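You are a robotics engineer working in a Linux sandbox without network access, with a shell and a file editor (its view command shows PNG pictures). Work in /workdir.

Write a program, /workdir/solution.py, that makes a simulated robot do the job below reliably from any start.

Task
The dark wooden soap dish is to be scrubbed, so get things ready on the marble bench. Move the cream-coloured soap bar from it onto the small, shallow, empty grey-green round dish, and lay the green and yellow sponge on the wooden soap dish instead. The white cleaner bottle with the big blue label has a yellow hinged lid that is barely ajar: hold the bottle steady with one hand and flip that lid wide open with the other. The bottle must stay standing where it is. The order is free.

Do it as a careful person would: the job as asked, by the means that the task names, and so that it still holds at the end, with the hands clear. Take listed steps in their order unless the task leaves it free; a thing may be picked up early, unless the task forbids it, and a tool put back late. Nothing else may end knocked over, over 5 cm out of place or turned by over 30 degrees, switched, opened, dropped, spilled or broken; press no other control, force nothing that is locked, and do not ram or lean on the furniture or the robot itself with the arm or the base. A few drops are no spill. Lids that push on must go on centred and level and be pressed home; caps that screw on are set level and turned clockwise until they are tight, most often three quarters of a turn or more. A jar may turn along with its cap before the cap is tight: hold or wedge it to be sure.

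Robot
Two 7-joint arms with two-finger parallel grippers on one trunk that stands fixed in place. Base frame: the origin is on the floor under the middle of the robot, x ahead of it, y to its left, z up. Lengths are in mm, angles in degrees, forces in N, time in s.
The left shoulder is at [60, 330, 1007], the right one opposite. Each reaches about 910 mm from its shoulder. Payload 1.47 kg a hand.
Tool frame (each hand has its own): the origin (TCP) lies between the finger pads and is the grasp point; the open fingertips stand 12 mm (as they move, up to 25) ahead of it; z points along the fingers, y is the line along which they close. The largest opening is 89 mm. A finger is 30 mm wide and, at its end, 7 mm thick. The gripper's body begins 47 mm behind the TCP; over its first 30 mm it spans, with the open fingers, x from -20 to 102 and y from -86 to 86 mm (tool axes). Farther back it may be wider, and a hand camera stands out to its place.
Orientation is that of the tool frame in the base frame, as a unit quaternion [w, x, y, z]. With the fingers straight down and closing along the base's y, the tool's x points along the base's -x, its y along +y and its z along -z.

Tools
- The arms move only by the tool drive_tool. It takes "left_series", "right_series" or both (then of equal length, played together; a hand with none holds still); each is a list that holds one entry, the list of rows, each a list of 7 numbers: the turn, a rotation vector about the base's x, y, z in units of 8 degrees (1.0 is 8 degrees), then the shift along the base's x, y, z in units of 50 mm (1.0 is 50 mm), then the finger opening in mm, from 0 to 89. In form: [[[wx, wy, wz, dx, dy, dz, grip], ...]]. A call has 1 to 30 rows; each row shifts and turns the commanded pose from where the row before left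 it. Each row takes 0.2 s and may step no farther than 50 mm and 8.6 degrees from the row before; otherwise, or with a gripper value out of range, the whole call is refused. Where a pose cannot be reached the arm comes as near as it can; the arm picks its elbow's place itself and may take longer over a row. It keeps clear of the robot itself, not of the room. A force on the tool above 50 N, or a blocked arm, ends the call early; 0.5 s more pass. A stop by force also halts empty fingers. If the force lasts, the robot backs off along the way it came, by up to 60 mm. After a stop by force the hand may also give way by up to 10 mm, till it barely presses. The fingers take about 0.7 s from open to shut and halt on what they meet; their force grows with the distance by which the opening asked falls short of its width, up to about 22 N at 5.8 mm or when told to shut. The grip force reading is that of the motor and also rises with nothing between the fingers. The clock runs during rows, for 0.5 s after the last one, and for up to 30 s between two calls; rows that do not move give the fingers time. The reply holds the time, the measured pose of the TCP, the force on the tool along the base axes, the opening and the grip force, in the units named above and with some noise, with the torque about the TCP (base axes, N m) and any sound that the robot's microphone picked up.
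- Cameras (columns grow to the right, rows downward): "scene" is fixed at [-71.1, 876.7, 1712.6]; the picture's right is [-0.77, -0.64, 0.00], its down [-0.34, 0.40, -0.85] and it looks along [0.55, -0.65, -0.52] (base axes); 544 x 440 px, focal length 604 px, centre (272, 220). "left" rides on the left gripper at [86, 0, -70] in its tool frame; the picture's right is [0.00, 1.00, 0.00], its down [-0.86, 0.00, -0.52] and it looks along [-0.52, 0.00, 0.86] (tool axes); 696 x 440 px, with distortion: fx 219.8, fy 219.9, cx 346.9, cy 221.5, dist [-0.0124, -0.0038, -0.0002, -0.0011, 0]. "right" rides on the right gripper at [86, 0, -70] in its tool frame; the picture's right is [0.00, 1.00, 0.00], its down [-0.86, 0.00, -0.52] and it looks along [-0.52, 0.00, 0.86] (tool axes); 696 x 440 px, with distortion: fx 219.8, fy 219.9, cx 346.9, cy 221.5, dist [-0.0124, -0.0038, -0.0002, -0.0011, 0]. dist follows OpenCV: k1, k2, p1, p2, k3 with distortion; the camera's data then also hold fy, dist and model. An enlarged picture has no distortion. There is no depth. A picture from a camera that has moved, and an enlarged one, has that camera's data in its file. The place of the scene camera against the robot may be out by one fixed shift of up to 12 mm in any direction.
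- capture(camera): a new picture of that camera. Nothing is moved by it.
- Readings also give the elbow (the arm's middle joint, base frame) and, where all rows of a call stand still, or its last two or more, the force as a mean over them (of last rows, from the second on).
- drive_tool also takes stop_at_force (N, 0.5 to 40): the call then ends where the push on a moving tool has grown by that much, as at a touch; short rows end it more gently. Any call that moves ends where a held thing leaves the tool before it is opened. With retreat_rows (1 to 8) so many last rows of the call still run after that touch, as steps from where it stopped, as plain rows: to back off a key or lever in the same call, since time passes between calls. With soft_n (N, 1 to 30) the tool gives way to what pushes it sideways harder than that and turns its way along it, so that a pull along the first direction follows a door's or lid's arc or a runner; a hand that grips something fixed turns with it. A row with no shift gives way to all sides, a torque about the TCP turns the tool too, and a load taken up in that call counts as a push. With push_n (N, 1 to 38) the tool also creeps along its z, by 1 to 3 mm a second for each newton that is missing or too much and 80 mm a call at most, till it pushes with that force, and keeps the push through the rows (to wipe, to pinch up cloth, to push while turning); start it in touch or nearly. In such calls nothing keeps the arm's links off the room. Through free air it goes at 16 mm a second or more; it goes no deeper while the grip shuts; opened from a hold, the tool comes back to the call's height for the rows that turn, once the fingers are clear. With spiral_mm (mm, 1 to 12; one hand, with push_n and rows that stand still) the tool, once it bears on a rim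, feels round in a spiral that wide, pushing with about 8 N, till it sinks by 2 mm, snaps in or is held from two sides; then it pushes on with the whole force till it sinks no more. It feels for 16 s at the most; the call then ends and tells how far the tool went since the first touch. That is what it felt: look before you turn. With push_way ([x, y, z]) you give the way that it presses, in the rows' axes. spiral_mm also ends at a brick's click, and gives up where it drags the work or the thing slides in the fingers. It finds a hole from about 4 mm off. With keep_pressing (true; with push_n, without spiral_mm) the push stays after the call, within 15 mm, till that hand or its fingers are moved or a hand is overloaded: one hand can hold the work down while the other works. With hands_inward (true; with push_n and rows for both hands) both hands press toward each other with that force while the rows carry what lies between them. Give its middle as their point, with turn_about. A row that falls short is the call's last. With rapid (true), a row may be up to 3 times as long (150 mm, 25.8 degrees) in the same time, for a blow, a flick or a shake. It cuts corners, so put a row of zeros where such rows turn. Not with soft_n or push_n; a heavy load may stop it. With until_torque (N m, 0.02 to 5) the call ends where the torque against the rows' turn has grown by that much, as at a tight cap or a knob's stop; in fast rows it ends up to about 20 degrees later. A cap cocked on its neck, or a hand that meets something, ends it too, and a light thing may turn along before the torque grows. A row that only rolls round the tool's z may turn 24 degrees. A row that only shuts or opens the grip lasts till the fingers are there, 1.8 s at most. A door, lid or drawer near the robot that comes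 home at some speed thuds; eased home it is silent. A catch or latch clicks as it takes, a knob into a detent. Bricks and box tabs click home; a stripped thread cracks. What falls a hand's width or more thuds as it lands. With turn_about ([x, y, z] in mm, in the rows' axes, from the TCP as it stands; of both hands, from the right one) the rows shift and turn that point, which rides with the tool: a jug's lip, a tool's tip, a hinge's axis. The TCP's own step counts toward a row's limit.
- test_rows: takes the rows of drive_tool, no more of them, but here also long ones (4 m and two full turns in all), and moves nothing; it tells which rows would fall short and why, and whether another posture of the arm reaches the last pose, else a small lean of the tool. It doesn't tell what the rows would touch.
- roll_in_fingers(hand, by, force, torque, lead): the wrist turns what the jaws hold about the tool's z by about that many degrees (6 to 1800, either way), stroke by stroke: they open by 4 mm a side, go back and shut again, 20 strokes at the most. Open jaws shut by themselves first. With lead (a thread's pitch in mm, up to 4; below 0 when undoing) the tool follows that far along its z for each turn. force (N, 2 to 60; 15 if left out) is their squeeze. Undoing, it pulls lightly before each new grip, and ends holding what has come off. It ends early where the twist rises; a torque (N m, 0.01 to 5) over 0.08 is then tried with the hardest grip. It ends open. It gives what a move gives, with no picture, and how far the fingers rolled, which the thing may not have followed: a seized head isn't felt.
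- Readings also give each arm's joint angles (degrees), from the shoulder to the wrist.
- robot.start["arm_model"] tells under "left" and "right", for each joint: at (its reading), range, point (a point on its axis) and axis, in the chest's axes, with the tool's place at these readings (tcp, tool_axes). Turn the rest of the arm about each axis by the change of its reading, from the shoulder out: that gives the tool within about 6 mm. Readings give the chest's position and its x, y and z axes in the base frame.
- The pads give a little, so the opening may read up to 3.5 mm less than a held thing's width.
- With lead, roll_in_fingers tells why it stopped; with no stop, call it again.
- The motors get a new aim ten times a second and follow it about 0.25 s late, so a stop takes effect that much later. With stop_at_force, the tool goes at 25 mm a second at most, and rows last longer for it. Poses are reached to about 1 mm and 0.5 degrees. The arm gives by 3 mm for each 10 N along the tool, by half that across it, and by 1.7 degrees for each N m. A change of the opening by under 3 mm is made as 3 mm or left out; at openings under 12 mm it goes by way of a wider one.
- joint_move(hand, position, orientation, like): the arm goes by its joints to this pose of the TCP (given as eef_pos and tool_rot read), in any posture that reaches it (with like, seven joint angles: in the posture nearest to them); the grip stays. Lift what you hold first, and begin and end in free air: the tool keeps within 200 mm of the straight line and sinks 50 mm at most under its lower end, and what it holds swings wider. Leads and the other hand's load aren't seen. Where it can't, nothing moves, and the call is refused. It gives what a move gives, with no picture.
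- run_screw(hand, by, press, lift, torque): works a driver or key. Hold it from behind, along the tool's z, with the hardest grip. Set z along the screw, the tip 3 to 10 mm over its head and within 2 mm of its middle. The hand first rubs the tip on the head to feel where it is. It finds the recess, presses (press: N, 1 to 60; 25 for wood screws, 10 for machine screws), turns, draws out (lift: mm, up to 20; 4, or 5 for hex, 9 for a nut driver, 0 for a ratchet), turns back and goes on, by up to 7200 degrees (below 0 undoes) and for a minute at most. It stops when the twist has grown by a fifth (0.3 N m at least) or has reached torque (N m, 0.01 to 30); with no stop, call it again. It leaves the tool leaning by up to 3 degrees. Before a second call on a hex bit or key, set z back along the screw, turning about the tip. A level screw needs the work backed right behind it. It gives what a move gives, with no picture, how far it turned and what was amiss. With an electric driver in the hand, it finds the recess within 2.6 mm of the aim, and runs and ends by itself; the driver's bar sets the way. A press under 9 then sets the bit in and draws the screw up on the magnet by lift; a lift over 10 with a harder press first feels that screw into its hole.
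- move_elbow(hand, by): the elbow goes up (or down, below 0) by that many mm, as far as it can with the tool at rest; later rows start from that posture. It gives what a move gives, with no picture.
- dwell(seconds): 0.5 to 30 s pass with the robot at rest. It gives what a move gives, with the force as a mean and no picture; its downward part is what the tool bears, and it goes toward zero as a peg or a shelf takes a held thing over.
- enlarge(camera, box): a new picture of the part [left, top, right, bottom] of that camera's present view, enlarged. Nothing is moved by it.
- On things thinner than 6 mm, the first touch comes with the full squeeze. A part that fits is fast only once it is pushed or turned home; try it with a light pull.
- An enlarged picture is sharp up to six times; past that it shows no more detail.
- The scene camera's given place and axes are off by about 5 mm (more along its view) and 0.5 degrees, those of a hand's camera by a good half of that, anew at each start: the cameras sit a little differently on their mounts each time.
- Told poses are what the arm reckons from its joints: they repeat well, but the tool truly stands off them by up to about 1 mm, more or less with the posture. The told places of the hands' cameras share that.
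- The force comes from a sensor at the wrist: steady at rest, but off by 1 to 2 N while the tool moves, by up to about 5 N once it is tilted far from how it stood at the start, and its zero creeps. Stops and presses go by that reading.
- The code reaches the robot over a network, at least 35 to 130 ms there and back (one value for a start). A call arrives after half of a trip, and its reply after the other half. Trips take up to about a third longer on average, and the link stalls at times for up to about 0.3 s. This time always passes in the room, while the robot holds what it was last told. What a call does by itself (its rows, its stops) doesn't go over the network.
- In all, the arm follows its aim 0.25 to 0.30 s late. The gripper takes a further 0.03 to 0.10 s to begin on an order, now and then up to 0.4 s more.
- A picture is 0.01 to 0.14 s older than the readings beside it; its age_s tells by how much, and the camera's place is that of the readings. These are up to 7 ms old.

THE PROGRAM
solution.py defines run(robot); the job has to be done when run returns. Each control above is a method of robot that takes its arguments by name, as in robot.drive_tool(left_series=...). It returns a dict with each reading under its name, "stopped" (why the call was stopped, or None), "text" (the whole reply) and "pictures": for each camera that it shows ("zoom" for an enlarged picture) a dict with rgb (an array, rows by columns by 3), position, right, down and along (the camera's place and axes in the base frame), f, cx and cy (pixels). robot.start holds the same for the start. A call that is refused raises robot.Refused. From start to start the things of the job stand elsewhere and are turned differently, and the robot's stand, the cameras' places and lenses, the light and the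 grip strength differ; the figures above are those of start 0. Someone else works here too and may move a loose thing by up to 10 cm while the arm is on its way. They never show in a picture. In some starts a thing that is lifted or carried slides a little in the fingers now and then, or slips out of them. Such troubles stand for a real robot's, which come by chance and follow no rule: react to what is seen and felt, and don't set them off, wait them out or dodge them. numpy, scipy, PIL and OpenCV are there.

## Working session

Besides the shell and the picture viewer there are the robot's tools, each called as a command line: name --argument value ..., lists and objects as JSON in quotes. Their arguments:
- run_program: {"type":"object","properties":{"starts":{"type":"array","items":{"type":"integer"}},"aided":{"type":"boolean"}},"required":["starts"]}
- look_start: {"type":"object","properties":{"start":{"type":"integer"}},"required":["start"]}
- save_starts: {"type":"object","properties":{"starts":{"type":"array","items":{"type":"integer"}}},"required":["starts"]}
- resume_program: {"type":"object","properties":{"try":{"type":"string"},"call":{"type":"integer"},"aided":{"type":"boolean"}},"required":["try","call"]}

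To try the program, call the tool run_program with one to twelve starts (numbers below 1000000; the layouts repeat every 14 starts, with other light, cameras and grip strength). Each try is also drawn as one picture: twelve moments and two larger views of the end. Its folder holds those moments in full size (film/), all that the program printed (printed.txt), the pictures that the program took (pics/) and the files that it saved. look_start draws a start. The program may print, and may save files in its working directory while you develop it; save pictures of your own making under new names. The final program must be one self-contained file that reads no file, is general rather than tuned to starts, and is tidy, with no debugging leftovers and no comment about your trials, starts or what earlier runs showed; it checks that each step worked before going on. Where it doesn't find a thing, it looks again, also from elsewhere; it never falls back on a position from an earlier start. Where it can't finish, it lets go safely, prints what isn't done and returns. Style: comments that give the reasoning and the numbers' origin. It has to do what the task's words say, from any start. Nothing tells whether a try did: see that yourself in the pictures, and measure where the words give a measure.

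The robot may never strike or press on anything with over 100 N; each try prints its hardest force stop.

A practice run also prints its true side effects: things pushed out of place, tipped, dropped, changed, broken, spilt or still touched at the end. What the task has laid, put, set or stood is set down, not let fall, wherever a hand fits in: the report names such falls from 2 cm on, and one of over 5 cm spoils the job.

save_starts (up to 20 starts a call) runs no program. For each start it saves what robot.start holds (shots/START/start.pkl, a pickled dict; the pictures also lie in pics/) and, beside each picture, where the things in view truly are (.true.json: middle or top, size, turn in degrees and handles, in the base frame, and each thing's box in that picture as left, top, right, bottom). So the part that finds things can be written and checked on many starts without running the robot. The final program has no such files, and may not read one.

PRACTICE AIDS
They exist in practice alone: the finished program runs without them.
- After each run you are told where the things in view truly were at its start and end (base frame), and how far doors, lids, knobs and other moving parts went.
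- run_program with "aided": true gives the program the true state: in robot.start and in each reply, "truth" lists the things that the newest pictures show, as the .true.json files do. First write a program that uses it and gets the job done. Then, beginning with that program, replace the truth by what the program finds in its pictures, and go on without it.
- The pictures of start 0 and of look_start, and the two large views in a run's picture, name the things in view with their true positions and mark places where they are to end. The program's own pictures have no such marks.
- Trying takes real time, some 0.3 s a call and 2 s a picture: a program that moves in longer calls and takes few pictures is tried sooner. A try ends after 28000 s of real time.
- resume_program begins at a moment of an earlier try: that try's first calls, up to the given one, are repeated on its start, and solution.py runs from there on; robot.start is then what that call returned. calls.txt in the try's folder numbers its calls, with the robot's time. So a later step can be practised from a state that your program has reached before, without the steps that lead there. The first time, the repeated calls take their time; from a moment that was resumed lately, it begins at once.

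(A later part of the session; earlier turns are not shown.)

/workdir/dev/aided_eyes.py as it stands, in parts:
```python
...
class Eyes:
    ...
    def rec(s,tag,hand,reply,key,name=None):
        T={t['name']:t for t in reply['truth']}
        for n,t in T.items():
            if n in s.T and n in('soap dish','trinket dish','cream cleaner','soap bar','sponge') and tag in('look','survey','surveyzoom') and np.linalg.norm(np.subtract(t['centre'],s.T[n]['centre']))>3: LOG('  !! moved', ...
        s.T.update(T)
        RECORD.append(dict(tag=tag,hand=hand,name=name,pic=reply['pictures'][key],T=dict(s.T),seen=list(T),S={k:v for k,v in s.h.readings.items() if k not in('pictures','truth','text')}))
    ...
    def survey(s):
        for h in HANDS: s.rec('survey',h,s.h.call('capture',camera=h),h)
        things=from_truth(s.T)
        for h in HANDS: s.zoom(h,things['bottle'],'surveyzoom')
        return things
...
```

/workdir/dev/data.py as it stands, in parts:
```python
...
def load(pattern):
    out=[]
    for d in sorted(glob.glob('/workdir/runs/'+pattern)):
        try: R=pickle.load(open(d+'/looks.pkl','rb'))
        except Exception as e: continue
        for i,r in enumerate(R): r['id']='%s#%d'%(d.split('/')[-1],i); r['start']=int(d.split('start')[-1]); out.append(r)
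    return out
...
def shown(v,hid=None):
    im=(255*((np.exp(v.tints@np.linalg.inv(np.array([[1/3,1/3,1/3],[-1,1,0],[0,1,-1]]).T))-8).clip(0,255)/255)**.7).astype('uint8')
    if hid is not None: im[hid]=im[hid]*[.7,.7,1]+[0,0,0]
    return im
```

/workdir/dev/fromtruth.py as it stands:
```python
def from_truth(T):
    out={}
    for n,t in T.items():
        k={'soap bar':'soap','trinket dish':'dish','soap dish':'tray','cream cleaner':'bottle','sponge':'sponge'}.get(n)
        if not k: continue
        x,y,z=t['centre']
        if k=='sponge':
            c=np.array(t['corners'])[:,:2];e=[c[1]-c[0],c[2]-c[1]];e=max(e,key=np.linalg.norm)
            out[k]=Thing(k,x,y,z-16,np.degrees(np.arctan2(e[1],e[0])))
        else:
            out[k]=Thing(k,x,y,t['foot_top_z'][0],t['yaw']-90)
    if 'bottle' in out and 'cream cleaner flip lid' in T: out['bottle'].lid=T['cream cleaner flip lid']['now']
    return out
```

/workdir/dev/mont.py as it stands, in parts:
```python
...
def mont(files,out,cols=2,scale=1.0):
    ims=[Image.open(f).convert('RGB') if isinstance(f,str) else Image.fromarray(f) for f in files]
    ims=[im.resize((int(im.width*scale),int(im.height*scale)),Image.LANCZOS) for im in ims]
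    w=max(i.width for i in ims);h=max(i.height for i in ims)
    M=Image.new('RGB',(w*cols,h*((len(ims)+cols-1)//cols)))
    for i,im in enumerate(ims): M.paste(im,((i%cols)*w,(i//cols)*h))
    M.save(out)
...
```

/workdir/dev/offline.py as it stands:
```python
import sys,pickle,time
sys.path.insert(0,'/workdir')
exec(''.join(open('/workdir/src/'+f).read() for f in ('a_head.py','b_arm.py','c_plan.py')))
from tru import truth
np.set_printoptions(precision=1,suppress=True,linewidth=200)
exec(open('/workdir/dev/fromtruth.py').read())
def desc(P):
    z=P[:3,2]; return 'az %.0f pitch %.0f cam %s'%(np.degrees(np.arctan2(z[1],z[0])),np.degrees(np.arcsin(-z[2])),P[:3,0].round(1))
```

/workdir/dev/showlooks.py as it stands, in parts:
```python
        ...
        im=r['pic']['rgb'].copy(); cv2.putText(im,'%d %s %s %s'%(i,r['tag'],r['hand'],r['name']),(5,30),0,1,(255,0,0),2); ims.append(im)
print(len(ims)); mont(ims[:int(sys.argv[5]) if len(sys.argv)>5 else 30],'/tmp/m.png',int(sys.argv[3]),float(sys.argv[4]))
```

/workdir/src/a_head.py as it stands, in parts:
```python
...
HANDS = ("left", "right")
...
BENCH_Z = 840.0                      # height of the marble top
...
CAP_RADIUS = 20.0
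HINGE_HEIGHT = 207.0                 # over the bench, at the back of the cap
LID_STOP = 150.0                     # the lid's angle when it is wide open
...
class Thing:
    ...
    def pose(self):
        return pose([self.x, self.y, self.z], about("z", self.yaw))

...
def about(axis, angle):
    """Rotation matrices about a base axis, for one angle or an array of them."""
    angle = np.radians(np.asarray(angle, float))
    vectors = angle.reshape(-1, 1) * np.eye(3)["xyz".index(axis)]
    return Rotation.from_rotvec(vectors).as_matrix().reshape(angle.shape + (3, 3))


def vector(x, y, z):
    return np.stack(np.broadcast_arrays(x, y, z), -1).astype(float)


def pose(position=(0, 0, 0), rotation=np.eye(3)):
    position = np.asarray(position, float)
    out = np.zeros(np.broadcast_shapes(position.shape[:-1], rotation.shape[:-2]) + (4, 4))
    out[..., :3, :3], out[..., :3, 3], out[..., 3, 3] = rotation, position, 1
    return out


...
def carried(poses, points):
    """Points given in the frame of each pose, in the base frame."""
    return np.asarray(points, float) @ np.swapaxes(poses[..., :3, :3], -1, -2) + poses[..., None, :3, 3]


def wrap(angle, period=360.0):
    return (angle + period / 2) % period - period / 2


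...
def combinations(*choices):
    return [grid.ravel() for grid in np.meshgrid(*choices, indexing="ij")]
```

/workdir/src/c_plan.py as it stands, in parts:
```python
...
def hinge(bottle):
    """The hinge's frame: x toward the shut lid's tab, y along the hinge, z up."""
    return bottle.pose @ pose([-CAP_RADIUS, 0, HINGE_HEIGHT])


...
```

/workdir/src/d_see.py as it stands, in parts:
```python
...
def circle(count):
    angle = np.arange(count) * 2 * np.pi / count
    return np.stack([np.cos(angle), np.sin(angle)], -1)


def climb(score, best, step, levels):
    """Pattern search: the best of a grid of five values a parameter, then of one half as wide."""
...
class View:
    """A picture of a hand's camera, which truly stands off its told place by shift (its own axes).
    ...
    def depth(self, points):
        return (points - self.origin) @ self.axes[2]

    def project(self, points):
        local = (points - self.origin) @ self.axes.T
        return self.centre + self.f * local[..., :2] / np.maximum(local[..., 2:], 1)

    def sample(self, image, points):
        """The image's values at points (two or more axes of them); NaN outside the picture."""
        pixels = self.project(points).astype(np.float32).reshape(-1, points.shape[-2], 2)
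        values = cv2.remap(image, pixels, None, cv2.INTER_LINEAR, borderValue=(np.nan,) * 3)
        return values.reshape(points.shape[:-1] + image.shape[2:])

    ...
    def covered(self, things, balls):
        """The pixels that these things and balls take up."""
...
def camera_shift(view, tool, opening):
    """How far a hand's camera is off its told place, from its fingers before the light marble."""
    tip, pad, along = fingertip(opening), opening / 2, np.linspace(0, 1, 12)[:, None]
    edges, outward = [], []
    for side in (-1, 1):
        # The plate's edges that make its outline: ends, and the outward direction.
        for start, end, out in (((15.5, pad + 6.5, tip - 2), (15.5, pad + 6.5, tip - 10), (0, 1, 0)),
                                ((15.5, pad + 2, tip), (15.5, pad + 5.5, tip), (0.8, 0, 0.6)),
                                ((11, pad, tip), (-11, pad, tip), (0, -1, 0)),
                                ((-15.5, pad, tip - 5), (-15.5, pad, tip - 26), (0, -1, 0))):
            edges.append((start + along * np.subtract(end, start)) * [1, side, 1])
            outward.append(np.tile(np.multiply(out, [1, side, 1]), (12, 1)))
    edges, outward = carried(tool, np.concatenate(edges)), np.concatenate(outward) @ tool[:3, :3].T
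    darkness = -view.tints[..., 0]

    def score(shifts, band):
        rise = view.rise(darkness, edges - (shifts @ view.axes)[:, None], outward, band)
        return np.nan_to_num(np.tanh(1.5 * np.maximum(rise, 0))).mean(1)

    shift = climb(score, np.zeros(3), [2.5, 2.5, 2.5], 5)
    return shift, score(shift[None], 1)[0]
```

```bash
cd /workdir && python - <<'E'
p='src/d_see.py';s=open(p).read()
s=s.replace("""    shift = climb(score, np.zeros(3), [2.5, 2.5, 2.5], 5)
    return shift, score(shift[None], 1)[0]
""","""    shift = climb(score, np.zeros(3), [2.5, 2.5, 2.5], 5)
    # The plates' rounded edges bias this by a constant, measured on things at known places.
    return shift + [0, 0.5, -2.4], score(shift[None], 1)[0]


def yellowness(view):
    \"\"\"1 where the picture has the cap's yellow or a highlight within it, else 0.\"\"\"
    bright, green_red, green_blue = np.moveaxis(view.tints, -1, 0)
    yellow = (green_blue > 0.65) & (green_red > -0.5) & (green_red < 0)
    glare = (bright > 5.2) & (green_blue > 0.35)
    return (yellow | glare | ndimage.binary_fill_holes(yellow | glare) & (bright > 5.2)).astype(np.float32)


CAP = [20, 189, 205.5, 20, -1.5, 9.5, 44, 7]


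def cap_parts(bottle):
    \"\"\"Corner points of the cap's collar, of the lid and of the lid's tab.\"\"\"
    def disc(x, radius, low, high):
        return np.concatenate([vector(*(circle(20) * radius + [x, 0]).T, z) for z in (low, high)])

    lid = hinge(bottle) @ pose(rotation=about("y", -bottle.lid))
    tab = np.array(combinations((38, CAP[6]), (-CAP[7], CAP[7]), (1, 4))).T
    return (carried(bottle.pose, disc(0, *CAP[:3])), carried(lid, disc(CAP_RADIUS, *CAP[3:6])), carried(lid, tab))


class CapFit:
    \"\"\"Fits the silhouette of the bottle's cap and lid to the yellow in the views.\"\"\"

    def __init__(self, guess, views, hidden):
        self.windows = []
        top = np.array([guess.x, guess.y, BENCH_Z + HINGE_HEIGHT])
        for view, mask in zip(views, hidden):
            # A window of 170 px at 1 mm each; 1 for yellow, -1 for anything else, 0 for unknown.
            scale = view.depth(top) / view.f
            corner = view.project(top) * scale - 85
            image = np.where(mask, 0, 2 * yellowness(view) - 1)
            image = cv2.warpAffine(image, np.c_[np.eye(2) * scale, -corner], (170, 170))
            self.windows.append((view, scale, corner, image))

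    def silhouettes(self, bottle):
        parts = cap_parts(bottle)
        for view, scale, corner, image in self.windows:
            mask = np.zeros(image.shape, np.uint8)
            for points in parts:
                pixels = np.round((view.project(points) * scale - corner) * 16).astype(np.int32)
                cv2.fillConvexPoly(mask, cv2.convexHull(pixels), 1, shift=4)
            yield mask > 0, image

    def score(self, bottle):
        return sum(image[mask].sum() for mask, image in self.silhouettes(bottle))

    def refine(self, bottle, steps, sizes):
        \"\"\"Change one of the fields in steps at a time, for as long as the fit gains by it.\"\"\"
        best = self.score(bottle)
        for size in sizes:
            before = None
            while best != before:
                before = best
                for field, step in steps.items():
                    for sign in (-1, 1):
                        trial = replace(bottle, **{field: getattr(bottle, field) + sign * size * step})
                        if 0 <= trial.lid <= LID_STOP + 5 and (score := self.score(trial)) > best:
                            bottle, best = trial, score
        return bottle

    def overlap(self, bottle):
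        \"\"\"Intersection over union of the silhouette and the yellow next to it, and the share in sight.\"\"\"
        both = either = seen = whole = 0
        for mask, image in self.silhouettes(bottle):
            nearby = ndimage.binary_dilation(mask, iterations=15)
            both += (mask & (image > 0)).sum()
            either += (mask & (image < 0)).sum() + (nearby & (image > 0)).sum()
            seen, whole = seen + (mask & (image != 0)).sum(), whole + mask.sum()
        return both / max(either, 1), seen / max(whole, 1)

    def anew(self, guess):
        \"\"\"The best fit at any yaw and lid angle, given the middle of the yellow.\"\"\"
        fits = []
        for yaw, lid in zip(*combinations(np.arange(0, 360, 30.0), (20.0, 85.0, 150.0))):
            # An open lid draws the yellow's middle back toward the hinge.
            ahead = about("z", yaw)[:2, 0] * 10 * (1 - np.cos(np.radians(lid)))
            start = replace(guess, x=guess.x + ahead[0], y=guess.y + ahead[1], yaw=yaw, lid=lid)
            fits.append(self.refine(start, {"x": 1, "y": 1}, (4, 2)))
        fits = [self.refine(fit, {"x": 1, "y": 1, "yaw": 4, "lid": 3}, (2, 1, 0.4))
                for fit in sorted(fits, key=self.score)[-5:]]
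        return max(fits, key=self.score)
""")
open(p,'w').write(s)
import pickle,numpy as np
c=pickle.load(open('dev/cal.pkl','rb')); c={k:v+[0,.5,-2.4] for k,v in c.items()}; pickle.dump(c,open('dev/cal.pkl','wb'))
E
cat > /tmp/c.py <<'E'
exec(open('dev/offline.py').read()); exec(open('dev/data.py').read()); exec(open('src/d_see.py').read())
D=load('01[245]_*'); cal=pickle.load(open('dev/cal.pkl','rb')); rng=np.random.default_rng(0)
Z=[r for r in D if r['tag']=='surveyzoom']; S=[]
for a,b in zip(Z[::2],Z[1::2]):
    T=from_truth(a['T']); t=T['bottle']
    if S and S[-1][2]==a['start'] and abs(S[-1][1].lid-t.lid)<5: continue
    V=[View(r['pic'],cal.get((r['start'],r['hand']),np.zeros(3))) for r in (a,b)]
    S.append((CapFit(t,V,[v.covered([T['sponge']],[]) for v in V]),t,a['start']))
if 'geo' in sys.argv:
    def ev(): return sum(F.score(F.refine(t,{'x':1,'y':1},(1,))) for F,t,_ in S)
    b=ev()
    for it in range(2):
        for k in range(8):
            for d in (-2,-1,-.5,.5,1,2):
                CAP[k]+=d; e=ev()
                if e>b: b=e
                else: CAP[k]-=d
    print(CAP)
for F,t,s in S:
    t0=time.time(); back=about('z',t.yaw)[:2,0]*10*(1-np.cos(np.radians(t.lid)))
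    f=F.anew(replace(t,x=t.x-back[0]+rng.uniform(-5,5),y=t.y-back[1]+rng.uniform(-5,5)))
    print(s,'d %.1f %.1f yaw %.0f lid %.0f/%.0f iou %.2f seen %.2f %.1fs'%(f.x-t.x,f.y-t.y,wrap(f.yaw-t.yaw),f.lid,t.lid,*F.overlap(f),time.time()-t0))
E
python /tmp/c.py geo
```

```text
[19.0, 191.0, 204.5, 18.5, -2.0, 7.5, 42.5, 6.0]
2 d 0.9 0.9 yaw -3 lid 18/20 iou 0.97 seen 1.00 0.4s
2 d 1.1 0.7 yaw 0 lid 149/150 iou 0.77 seen 1.00 0.4s
0 d -1.0 -1.0 yaw 0 lid 21/20 iou 0.93 seen 1.00 0.3s
0 d -1.3 -0.6 yaw 0 lid 153/150 iou 0.89 seen 1.00 0.4s
1 d -0.5 -0.5 yaw -15 lid 22/20 iou 0.93 seen 1.00 0.3s
10 d 0.9 0.1 yaw -2 lid 21/20 iou 0.93 seen 1.00 0.3s
10 d 1.6 0.3 yaw 0 lid 153/150 iou 0.68 seen 1.00 0.5s
11 d 0.3 -0.1 yaw -0 lid 19/20 iou 0.90 seen 1.00 0.3s
11 d -0.2 -0.8 yaw 0 lid 150/150 iou 0.95 seen 1.00 0.3s
12 d -0.4 1.9 yaw -22 lid 21/20 iou 0.95 seen 0.92 0.3s
12 d -0.7 2.0 yaw 0 lid 143/150 iou 0.75 seen 1.00 0.5s
13 d 0.1 1.2 yaw 3 lid 23/20 iou 0.91 seen 1.00 0.3s
13 d 0.4 1.3 yaw 0 lid 148/148 iou 0.94 seen 0.94 0.3s
3 d -1.7 1.7 yaw -4 lid 20/20 iou 0.77 seen 1.00 0.3s
3 d -2.1 0.8 yaw 1 lid 147/150 iou 0.95 seen 1.00 0.4s
4 d 0.4 -0.1 yaw -1 lid 20/20 iou 0.95 seen 1.00 0.3s
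4 d 0.2 0.8 yaw 1 lid 143/148 iou 0.69 seen 1.00 0.4s
5 d -0.2 1.0 yaw -2 lid 20/20 iou 0.95 seen 1.00 0.3s
5 d -0.5 0.6 yaw 1 lid 150/150 iou 0.95 seen 1.00 0.3s
6 d -1.3 -0.5 yaw 7 lid 18/20 iou 0.94 seen 1.00 0.3s
6 d -2.0 -0.9 yaw -1 lid 151/150 iou 0.73 seen 1.00 0.4s
7 d 1.4 2.7 yaw -6 lid 19/20 iou 0.94 seen 1.00 0.3s
7 d 1.0 3.7 yaw -0 lid 153/150 iou 0.89 seen 1.00 0.5s
8 d -0.5 1.4 yaw -1 lid 24/20 iou 0.94 seen 1.00 0.3s
8 d -0.3 1.3 yaw 1 lid 143/150 iou 0.91 seen 1.00 0.4s
9 d 2.9 -1.0 yaw -11 lid 20/20 iou 0.93 seen 0.91 0.3s
9 d 2.9 0.0 yaw -1 lid 147/150 iou 0.93 seen 1.00 0.5s
```

```bash
cd /workdir && sed -i 's/^CAP = .*/CAP = [19.0, 191.0, 204.5, 18.5, -2.0, 7.5, 42.5, 6.0]/' src/d_see.py && cat > /tmp/c2.py <<'E'
sys_argv=[]
exec(open('/tmp/c.py').read().split("if 'geo'")[0])
from dev.mont import mont
ims=[];rows=[[],[]]
for F,t,s in S:
    if (s,t.lid>90) not in ((1,0),(12,0),(9,0),(3,0),(10,1),(4,1)): continue
    f=F.anew(t) if t.lid<90 else t
    print(s,[int(F.score(F.refine(replace(t,yaw=t.yaw+d),{'x':1,'y':1},(1,.5)))) for d in range(-30,31,10)])
    for k,((view,scale,corner,image),(mask,_)) in enumerate(zip(F.windows,F.silhouettes(f))):
        im=cv2.warpAffine(shown(view),np.c_[np.eye(2)*scale*2.2,-(corner+30)*2.2],(240,240))
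        m=cv2.resize(image[30:140,30:140],(240,240)); m2=np.dstack([m*100+128]*3).astype('uint8')
        m2[cv2.resize(mask[30:140,30:140].astype('uint8'),(240,240))>0,0]=255
        rows[k].append(np.vstack([im,m2]))
mont(rows[0]+rows[1],'/tmp/m.png',6,1)
E
python /tmp/c2.py
```

```text
1 [3763, 3763, 3749, 3721, 3697, 3661, 3602]
10 [724, 1220, 1808, 2482, 1981, 1322, 804]
12 [3525, 3544, 3521, 3494, 3456, 3417, 3386]
3 [2294, 2341, 2353, 2361, 2309, 2263, 2220]
4 [655, 1179, 1838, 2424, 1708, 1145, 630]
9 [3441, 3461, 3489, 3457, 3425, 3395, 3350]
```

View /tmp/m.png

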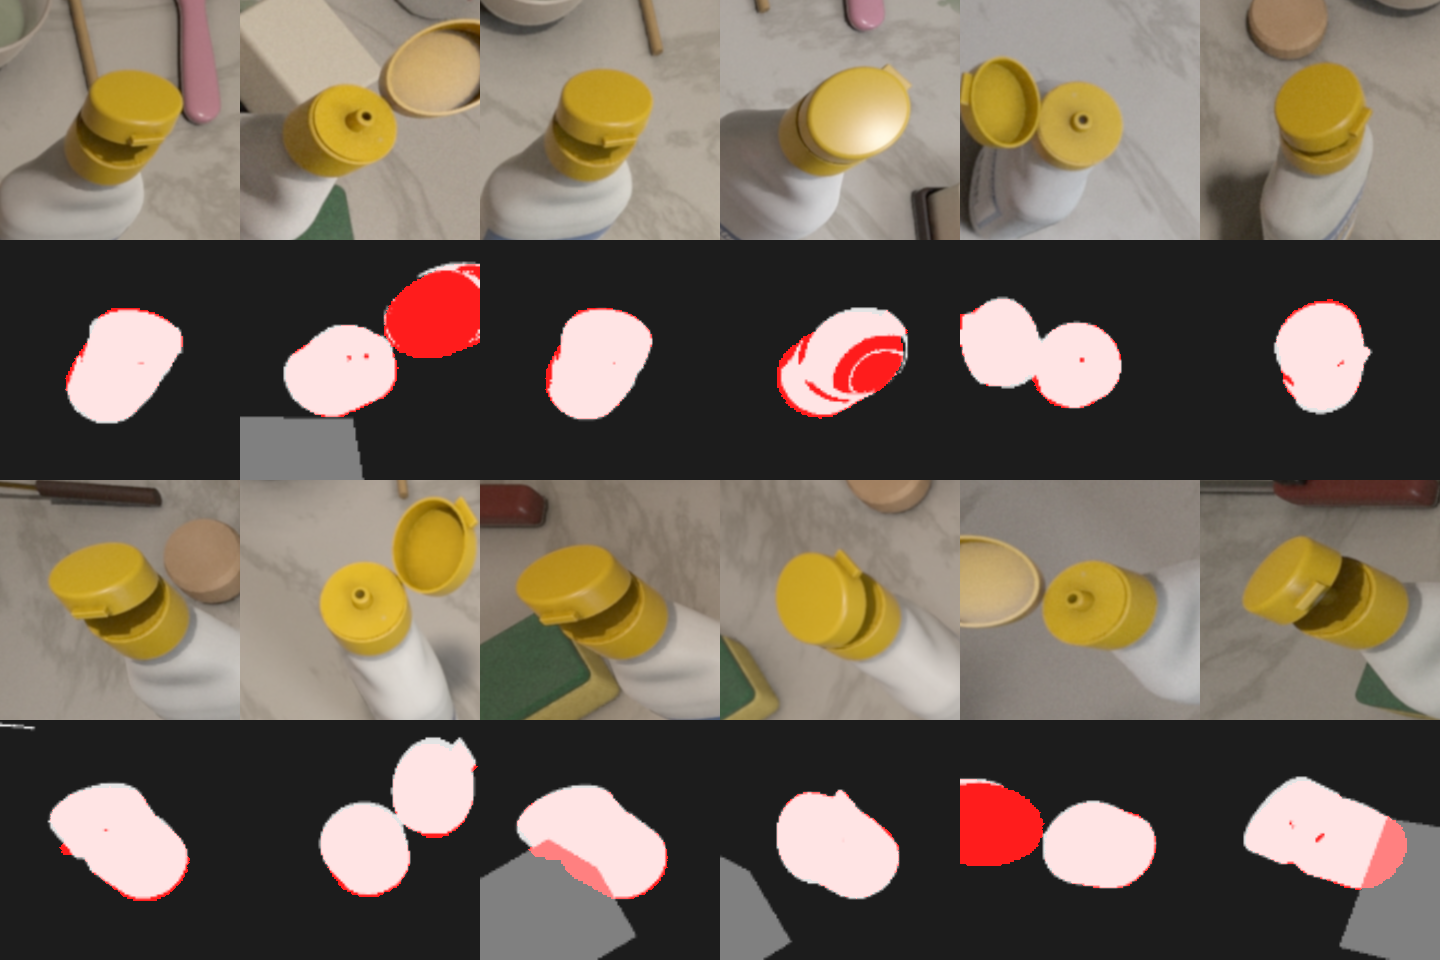

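```bash
cd /workdir && cat > /tmp/u.py <<'E'
exec(open('dev/offline.py').read()); exec(open('dev/data.py').read()); exec(open('src/d_see.py').read())
from dev.mont import mont
cal=pickle.load(open('dev/cal.pkl','rb')); ims=[]
e=float(sys.argv[1])
for s in (0,1,2,3,4,5):
    d=pickle.load(open(f'runs/011_start{s}/survey.pkl','rb')); t=from_truth(d['T'])['bottle']
    for h in HANDS:
        v=View(d[h+'_bottle'],cal[s,h]); c=(v.origin-t.pose[:3,3])@t.pose[:3,:3]; sg=np.sign(c[0])
        Y,Z=np.meshgrid((np.arange(220)-109.5)/2.5,170-np.arange(440)/2.5)
        X=sg*23*np.clip(1-np.abs(Y/40)**e,0,1)**(1/e)
        im=np.nan_to_num(v.sample(shown(v).astype('float32'),carried(t.pose,vector(X,sg*Y,Z).reshape(-1,3)).reshape(440,220,3))).astype('uint8')
        for z in range(0,161,20): im[int((170-z)*2.5),100:120]=(255,0,0)
        for y in range(-40,41,10): im[200:220,int(110+y*2.5)]=(255,0,0)
        cv2.putText(im,'%.0f'%np.degrees(np.arctan2(c[1],c[0])),(5,25),0,.8,(255,0,0),2); ims.append(im)
mont(ims,'/tmp/m.png',6,1)
E
python /tmp/u.py 2.8
```

```text
(no output)
```

View /tmp/m.png

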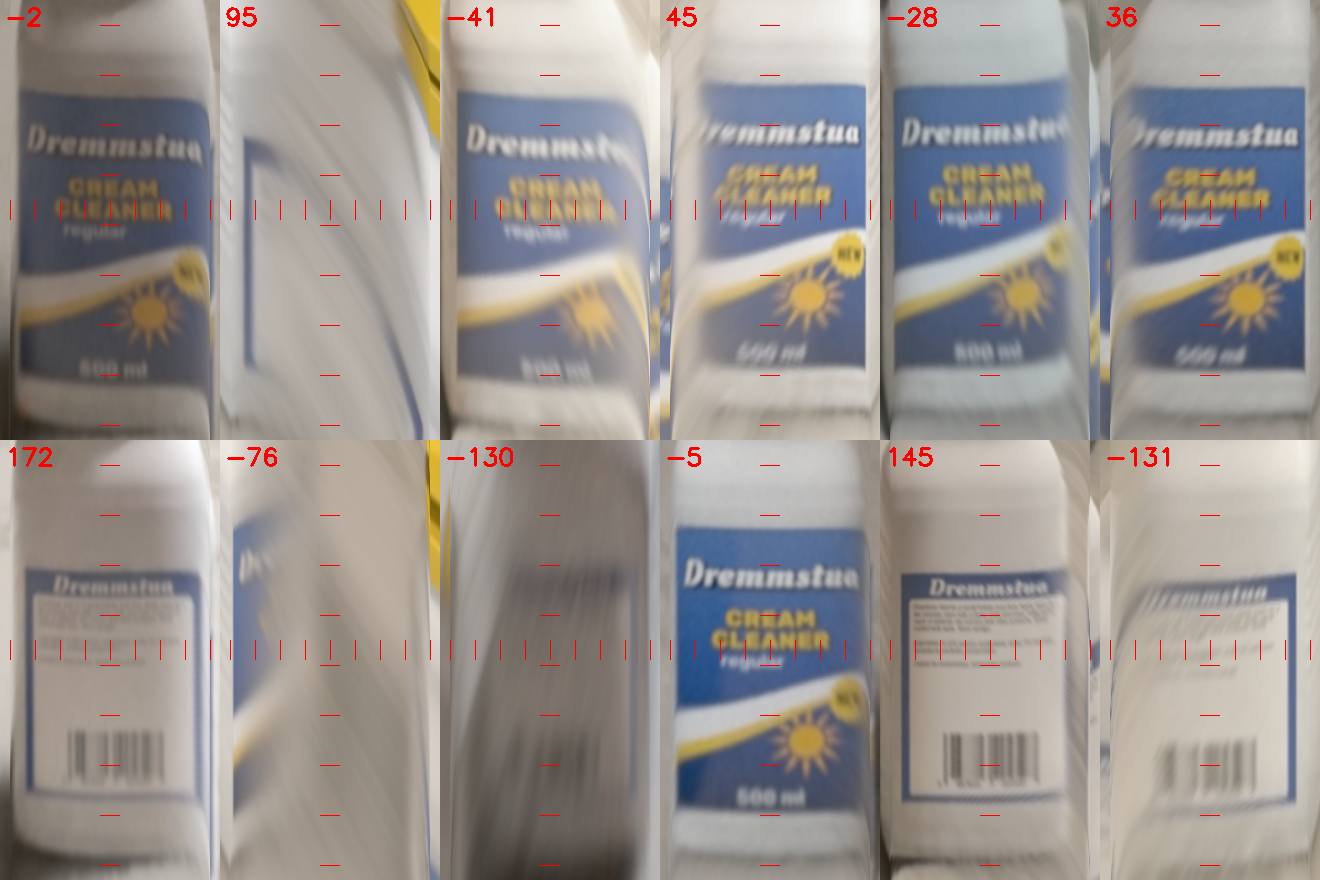

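```bash
cd /workdir && python - <<'E'
p='src/d_see.py';s=open(p).read()
a=s.index('def yellowness'); b=s.index('class CapFit')
s=s[:a]+'''def yellowness(view):
    """1 where the picture has the cap's yellow, pale with glare or not, else 0."""
    bright, green_red, green_blue = np.moveaxis(view.tints, -1, 0)
    deep = (green_blue > 0.65) & (green_red > -0.75) & (green_red < 0)
    pale = (green_blue > 0.28) & (green_red > -0.24) & (green_red < 0) & (bright > 4.9)
    yellow = ndimage.binary_propagation(deep, mask=deep | pale)
    return (yellow | ndimage.binary_fill_holes(yellow) & (bright > 5.1)).astype(np.float32)


def cap_parts(bottle):
    """Corner points of the cap's collar, of the lid and of the lid's tab, as fitted to pictures."""
    def disc(x, radius, low, high):
        return np.concatenate([vector(*(circle(20) * radius + [x, 0]).T, z) for z in (low, high)])

    lid = hinge(bottle) @ pose(rotation=about("y", -bottle.lid))
    return (carried(bottle.pose, disc(0, 19, 191, 204.5)), carried(lid, disc(CAP_RADIUS, 18.5, -2, 7.5)),
            carried(lid, np.array(combinations((38, 42.5), (-6, 6), (1, 4))).T))


def label_support(view, bottle, yaws):
    """For each yaw, how well the rims of the blue labels lie on steps from blue to white."""
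    def on_body(face, y, z):         # the body's section is a superellipse
        return vector(face * 23 * (1 - np.abs(y / 40) ** 2.8) ** (1 / 2.8), y, z)

    edges, outward, normals, share = [], [], [], np.linspace(0.04, 0.96, 24)
    for face, half, low, high in ((1, 37.5, 21, 134), (-1, 34, 26, 117)):
        across, up = half * (2 * share - 1), low + (high - low) * share
        for y, z, dy, dz in ((half, up, 1, 0), (-half, up, -1, 0), (across, high, 0, 1), (across, low, 0, -1)):
            edges.append(on_body(face, y, z))
            outward.append(on_body(face, y + dy, z + dz) - edges[-1])
            normals.append(np.abs(edges[-1]) ** 1.8 * np.sign(edges[-1]) / [23 ** 2.8, 40 ** 2.8, np.inf])
    turns = about("z", yaws)
    outward, normals = ((v / np.linalg.norm(v, axis=1)[:, None]) @ np.swapaxes(turns, 1, 2)
                        for v in (np.concatenate(outward), np.concatenate(normals)))
    edges = carried(pose([bottle.x, bottle.y, bottle.z], turns), np.concatenate(edges))
    rise = sum(view.rise(view.tints @ np.float32([0, 1, -1]), edges, outward, band) for band in (1.5, 3))
    facing = ((view.origin - edges) * normals).sum(-1) / np.linalg.norm(view.origin - edges, axis=-1)
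    return np.nansum(np.tanh(1.5 * rise) * np.clip(facing / 0.2, 0, 1), 1)


'''+s[b:]
s+='''

def fit_bottle(guess, views, hidden):
    """The bottle near the guess, and how well its cap fits."""
    cap = CapFit(guess, views, hidden)
    bottle = cap.anew(guess)
    if bottle.lid < 60:
        # A lid that is nearly shut looks much the same from all sides; the labels tell the yaw
        # better. Each view is centred on the cap by itself, which cancels its camera's error.
        yaws = bottle.yaw + np.arange(-40.0, 41)
        support = sum(label_support(view, CapFit(bottle, [view], [mask]).refine(bottle, {"x": 1, "y": 1}, (1, 0.4)), yaws)
                      for view, mask in zip(views, hidden))
        yaw = yaws[ndimage.gaussian_filter1d(support, 2).argmax()]
        bottle = cap.refine(replace(bottle, yaw=yaw), {"x": 1, "y": 1, "lid": 3}, (1, 0.4))
    return bottle, cap.overlap(bottle)[0]
'''
open(p,'w').write(s)
E
cat > /tmp/c.py <<'E'
exec(open('dev/offline.py').read()); exec(open('dev/data.py').read()); exec(open('src/d_see.py').read())
D=load('01[245]_*'); cal=pickle.load(open('dev/cal.pkl','rb')); rng=np.random.default_rng(0)
Z=[r for r in D if r['tag']=='surveyzoom']; S=[]
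for a,b in zip(Z[::2],Z[1::2]):
    T=from_truth(a['T']); t=T['bottle']
    if S and S[-1][2]==a['start'] and abs(S[-1][1].lid-t.lid)<5: continue
    S.append(([View(r['pic'],cal.get((r['start'],r['hand']),np.zeros(3))) for r in (a,b)],t,a['start'],T))
for s in range(7):
    d=pickle.load(open(f'runs/011_start{s}/survey.pkl','rb')); T=from_truth(d['T'])
    S.append(([View(d[h+'_bottle'],cal[s,h]) for h in HANDS],T['bottle'],s,T))
for V,t,s,T in S:
    back=about('z',t.yaw)[:2,0]*10*(1-np.cos(np.radians(t.lid)))
    f,q=fit_bottle(replace(t,x=t.x-back[0]+rng.uniform(-5,5),y=t.y-back[1]+rng.uniform(-5,5)),V,[v.covered([T['sponge']],[]) for v in V])
    print(s,'d %.1f %.1f yaw %.0f lid %.0f/%.0f iou %.2f'%(f.x-t.x,f.y-t.y,wrap(f.yaw-t.yaw),f.lid,t.lid,q),end=' | ')
E
python /tmp/c.py
```

```text
2 d 1.0 0.9 yaw 0 lid 20/20 iou 0.97 | 2 d 1.1 0.7 yaw 0 lid 149/150 iou 0.77 | 0 d -1.1 -1.2 yaw -1 lid 21/20 iou 0.93 | 0 d -1.3 -0.6 yaw 0 lid 153/150 iou 0.91 | 1 d -0.7 -0.3 yaw 1 lid 21/20 iou 0.92 | 10 d 0.8 0.0 yaw 1 lid 21/20 iou 0.96 | 10 d 1.3 0.1 yaw 0 lid 149/150 iou 0.84 | 11 d -0.1 -0.3 yaw 0 lid 19/20 iou 0.96 | 11 d -0.1 -1.0 yaw 0 lid 150/150 iou 0.95 | 12 d -0.7 1.6 yaw 1 lid 24/20 iou 0.93 | 12 d 0.1 2.8 yaw 0 lid 144/150 iou 0.82 | 13 d 0.2 1.1 yaw 0 lid 24/20 iou 0.94 | 13 d -0.0 0.9 yaw 1 lid 147/148 iou 0.94 | 3 d -1.9 -0.0 yaw -1 lid 24/20 iou 0.91 | 3 d -1.9 1.0 yaw 2 lid 147/150 iou 0.94 | 4 d 0.4 -0.1 yaw 2 lid 19/20 iou 0.96 | 4 d 0.3 0.6 yaw -6 lid 1/148 iou 0.73 | 5 d -0.0 1.2 yaw 0 lid 20/20 iou 0.96 | 5 d -0.5 0.6 yaw -1 lid 150/150 iou 0.95 | 6 d -1.1 -0.4 yaw 1 lid 17/20 iou 0.94 | 6 d -2.3 -1.7 yaw -1 lid 150/150 iou 0.84 | 7 d 1.6 2.7 yaw 0 lid 17/20 iou 0.94 | 7 d 0.8 3.3 yaw -1 lid 153/150 iou 0.91 | 8 d -0.7 1.2 yaw 1 lid 24/20 iou 0.94 | 8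 d 0.1 1.3 yaw 1 lid 143/150 iou 0.93 | 9 d 3.2 -0.7 yaw -0 lid 22/20 iou 0.93 | 9 d 2.5 0.4 yaw -1 lid 148/150 iou 0.92 | 0 d -1.1 -0.8 yaw -1 lid 22/20 iou 0.92 | 1 d -1.1 -1.0 yaw 0 lid 22/20 iou 0.92 | 2 d 0.8 0.8 yaw 1 lid 20/20 iou 0.97 | 3 d -1.8 0.1 yaw -1 lid 24/20 iou 0.91 | 4 d 0.1 -0.7 yaw 0 lid 21/20 iou 0.95 | 5 d -0.4 0.9 yaw 1 lid 20/20 iou 0.96 | 6 d -1.0 -0.9 yaw 1 lid 16/20 iou 0.94 | 
```

```bash
cd /workdir && ls -la . src dev && cat build_aided.sh && cat src/a_head.py
```

```text
.:
total 84
drwxr-xr-x  8 agent agent  4096 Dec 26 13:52 .
drwxr-xr-x 22 root  root   4096 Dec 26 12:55 ..
-rw-r--r--  1 agent agent   120 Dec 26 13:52 build_aided.sh
drwxr-xr-x  2 agent agent  4096 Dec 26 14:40 dev
drwxr-xr-x  2 agent agent  4096 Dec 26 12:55 pics
drwxr-xr-x 38 agent agent  4096 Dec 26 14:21 runs
drwxr-xr-x 34 agent agent  4096 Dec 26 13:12 shots
-rw-r--r--  1 agent agent 42030 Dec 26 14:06 solution.py
drwxr-xr-x  2 agent agent  4096 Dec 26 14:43 src
drwxr-xr-x  3 agent agent  4096 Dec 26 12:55 start0
-rw-r--r--  1 agent agent   696 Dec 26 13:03 tru.py

dev:
total 40
drwxr-xr-x 2 agent agent 4096 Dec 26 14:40 .
drwxr-xr-x 8 agent agent 4096 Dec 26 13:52 ..
-rw-r--r-- 1 agent agent 2612 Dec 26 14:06 aided_eyes.py
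-rw-r--r-- 1 agent agent 1956 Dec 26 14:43 cal.pkl
-rw-r--r-- 1 agent agent 1784 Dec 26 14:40 data.py
-rw-r--r-- 1 agent agent  623 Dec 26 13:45 fromtruth.py
-rw-r--r-- 1 agent agent 2632 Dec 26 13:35 kin.py
-rw-r--r-- 1 agent agent  565 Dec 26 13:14 mont.py
-rw-r--r-- 1 agent agent  420 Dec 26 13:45 offline.py
-rw-r--r-- 1 agent agent  458 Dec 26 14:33 showlooks.py

src:
total 68
drwxr-xr-x 2 agent agent  4096 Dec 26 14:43 .
drwxr-xr-x 8 agent agent  4096 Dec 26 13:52 ..
-rw-r--r-- 1 agent agent  4020 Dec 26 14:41 a_head.py
-rw-r--r-- 1 agent agent  6511 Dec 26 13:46 b_arm.py
-rw-r--r-- 1 agent agent 16822 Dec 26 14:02 c_plan.py
-rw-r--r-- 1 agent agent 15100 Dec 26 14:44 d_see.py
-rw-r--r-- 1 agent agent 11442 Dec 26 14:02 e_act.py
cd /workdir; cat src/a_head.py src/b_arm.py src/c_plan.py dev/fromtruth.py dev/aided_eyes.py src/e_act.py > solution.py
"""Soap onto the round dish, sponge onto the soap dish, and the cleaner's lid flipped open.

Lengths are in mm, angles in degrees, forces in N; poses are 4 x 4 matrices in the base frame.
"""
from dataclasses import dataclass, replace

import cv2
import numpy as np
from scipy import ndimage, optimize
from scipy.spatial.transform import Rotation

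HANDS = ("left", "right")
OTHER = {"left": "right", "right": "left"}
SIDE = {"left": 1, "right": -1}

# The workplace and the things, as measured in enlarged pictures.
BENCH_Z = 840.0                      # height of the marble top
BENCH_FRONT = 500.0                  # x of its front edge
SIZE = {                             # length, width, height
    "soap": (92.0, 67.0, 34.0),
    "sponge": (93.0, 63.0, 32.0),
    "tray": (103.0, 78.0, 10.0),     # the dark wooden soap dish
    "dish": (88.0, 88.0, 20.0),      # the grey-green round dish
    "bottle": (46.0, 80.0, 205.0),   # its "length" runs from the hinge to the lid's tab
}
SEAT = {"tray": 5.0, "dish": 20.0}   # a load lies on the tray's floor, but on the dish's rim
CAP_RADIUS = 20.0
HINGE_HEIGHT = 207.0                 # over the bench, at the back of the cap
LID_STOP = 150.0                     # the lid's angle when it is wide open

OPEN = 89.0                          # the widest opening of the fingers


class Retry(Exception):
    """A step did not go as planned; the hands are to be freed and the bench looked at anew."""


@dataclass
class Thing:
    name: str
    x: float
    y: float
    z: float                         # of its underside
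    yaw: float                       # direction of its length
    lid: float = 0.0                 # the bottle's lid angle

    @property
    def pose(self):
        return pose([self.x, self.y, self.z], about("z", self.yaw))

    def distance(self, other):
        return float(np.hypot(self.x - other.x, self.y - other.y))


# ---------------------------------------------------------------- geometry

def about(axis, angle):
    """Rotation matrices about a base axis, for one angle or an array of them."""
    angle = np.radians(np.asarray(angle, float))
    vectors = angle.reshape(-1, 1) * np.eye(3)["xyz".index(axis)]
    return Rotation.from_rotvec(vectors).as_matrix().reshape(angle.shape + (3, 3))


def vector(x, y, z):
    return np.stack(np.broadcast_arrays(x, y, z), -1).astype(float)


def pose(position=(0, 0, 0), rotation=np.eye(3)):
    position = np.asarray(position, float)
    out = np.zeros(np.broadcast_shapes(position.shape[:-1], rotation.shape[:-2]) + (4, 4))
    out[..., :3, :3], out[..., :3, 3], out[..., 3, 3] = rotation, position, 1
    return out


def aim(azimuth, pitch, roll=0):
    """A tool that points toward azimuth and down by pitch; at roll 0 its camera is on top."""
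    return about("z", azimuth) @ about("y", 90 + np.asarray(pitch)) @ about("z", 180 + np.asarray(roll))


def raised(poses, by):
    return pose(vector(0, 0, by)) @ poses


def backed(poses, by):
    """The same poses drawn back along the fingers."""
    return poses @ pose(vector(0, 0, -np.asarray(by)))


def carried(poses, points):
    """Points given in the frame of each pose, in the base frame."""
    return np.asarray(points, float) @ np.swapaxes(poses[..., :3, :3], -1, -2) + poses[..., None, :3, 3]


def wrap(angle, period=360.0):
    return (angle + period / 2) % period - period / 2


def between(a, b, steps):
    """The straight way from poses a to poses b, without a; the steps are the first axis."""
    a, b = np.broadcast_arrays(a, b)
    turn = b[..., :3, :3] @ np.swapaxes(a[..., :3, :3], -1, -2)
    turn = Rotation.from_matrix(turn.reshape(-1, 3, 3)).as_rotvec()
    return np.array([
        pose(a[..., :3, 3] + s * (b[..., :3, 3] - a[..., :3, 3]),
             Rotation.from_rotvec(s * turn).as_matrix().reshape(a.shape[:-2] + (3, 3)) @ a[..., :3, :3])
        for s in np.arange(1, steps + 1) / steps])


def combinations(*choices):
    return [grid.ravel() for grid in np.meshgrid(*choices, indexing="ij")]
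```

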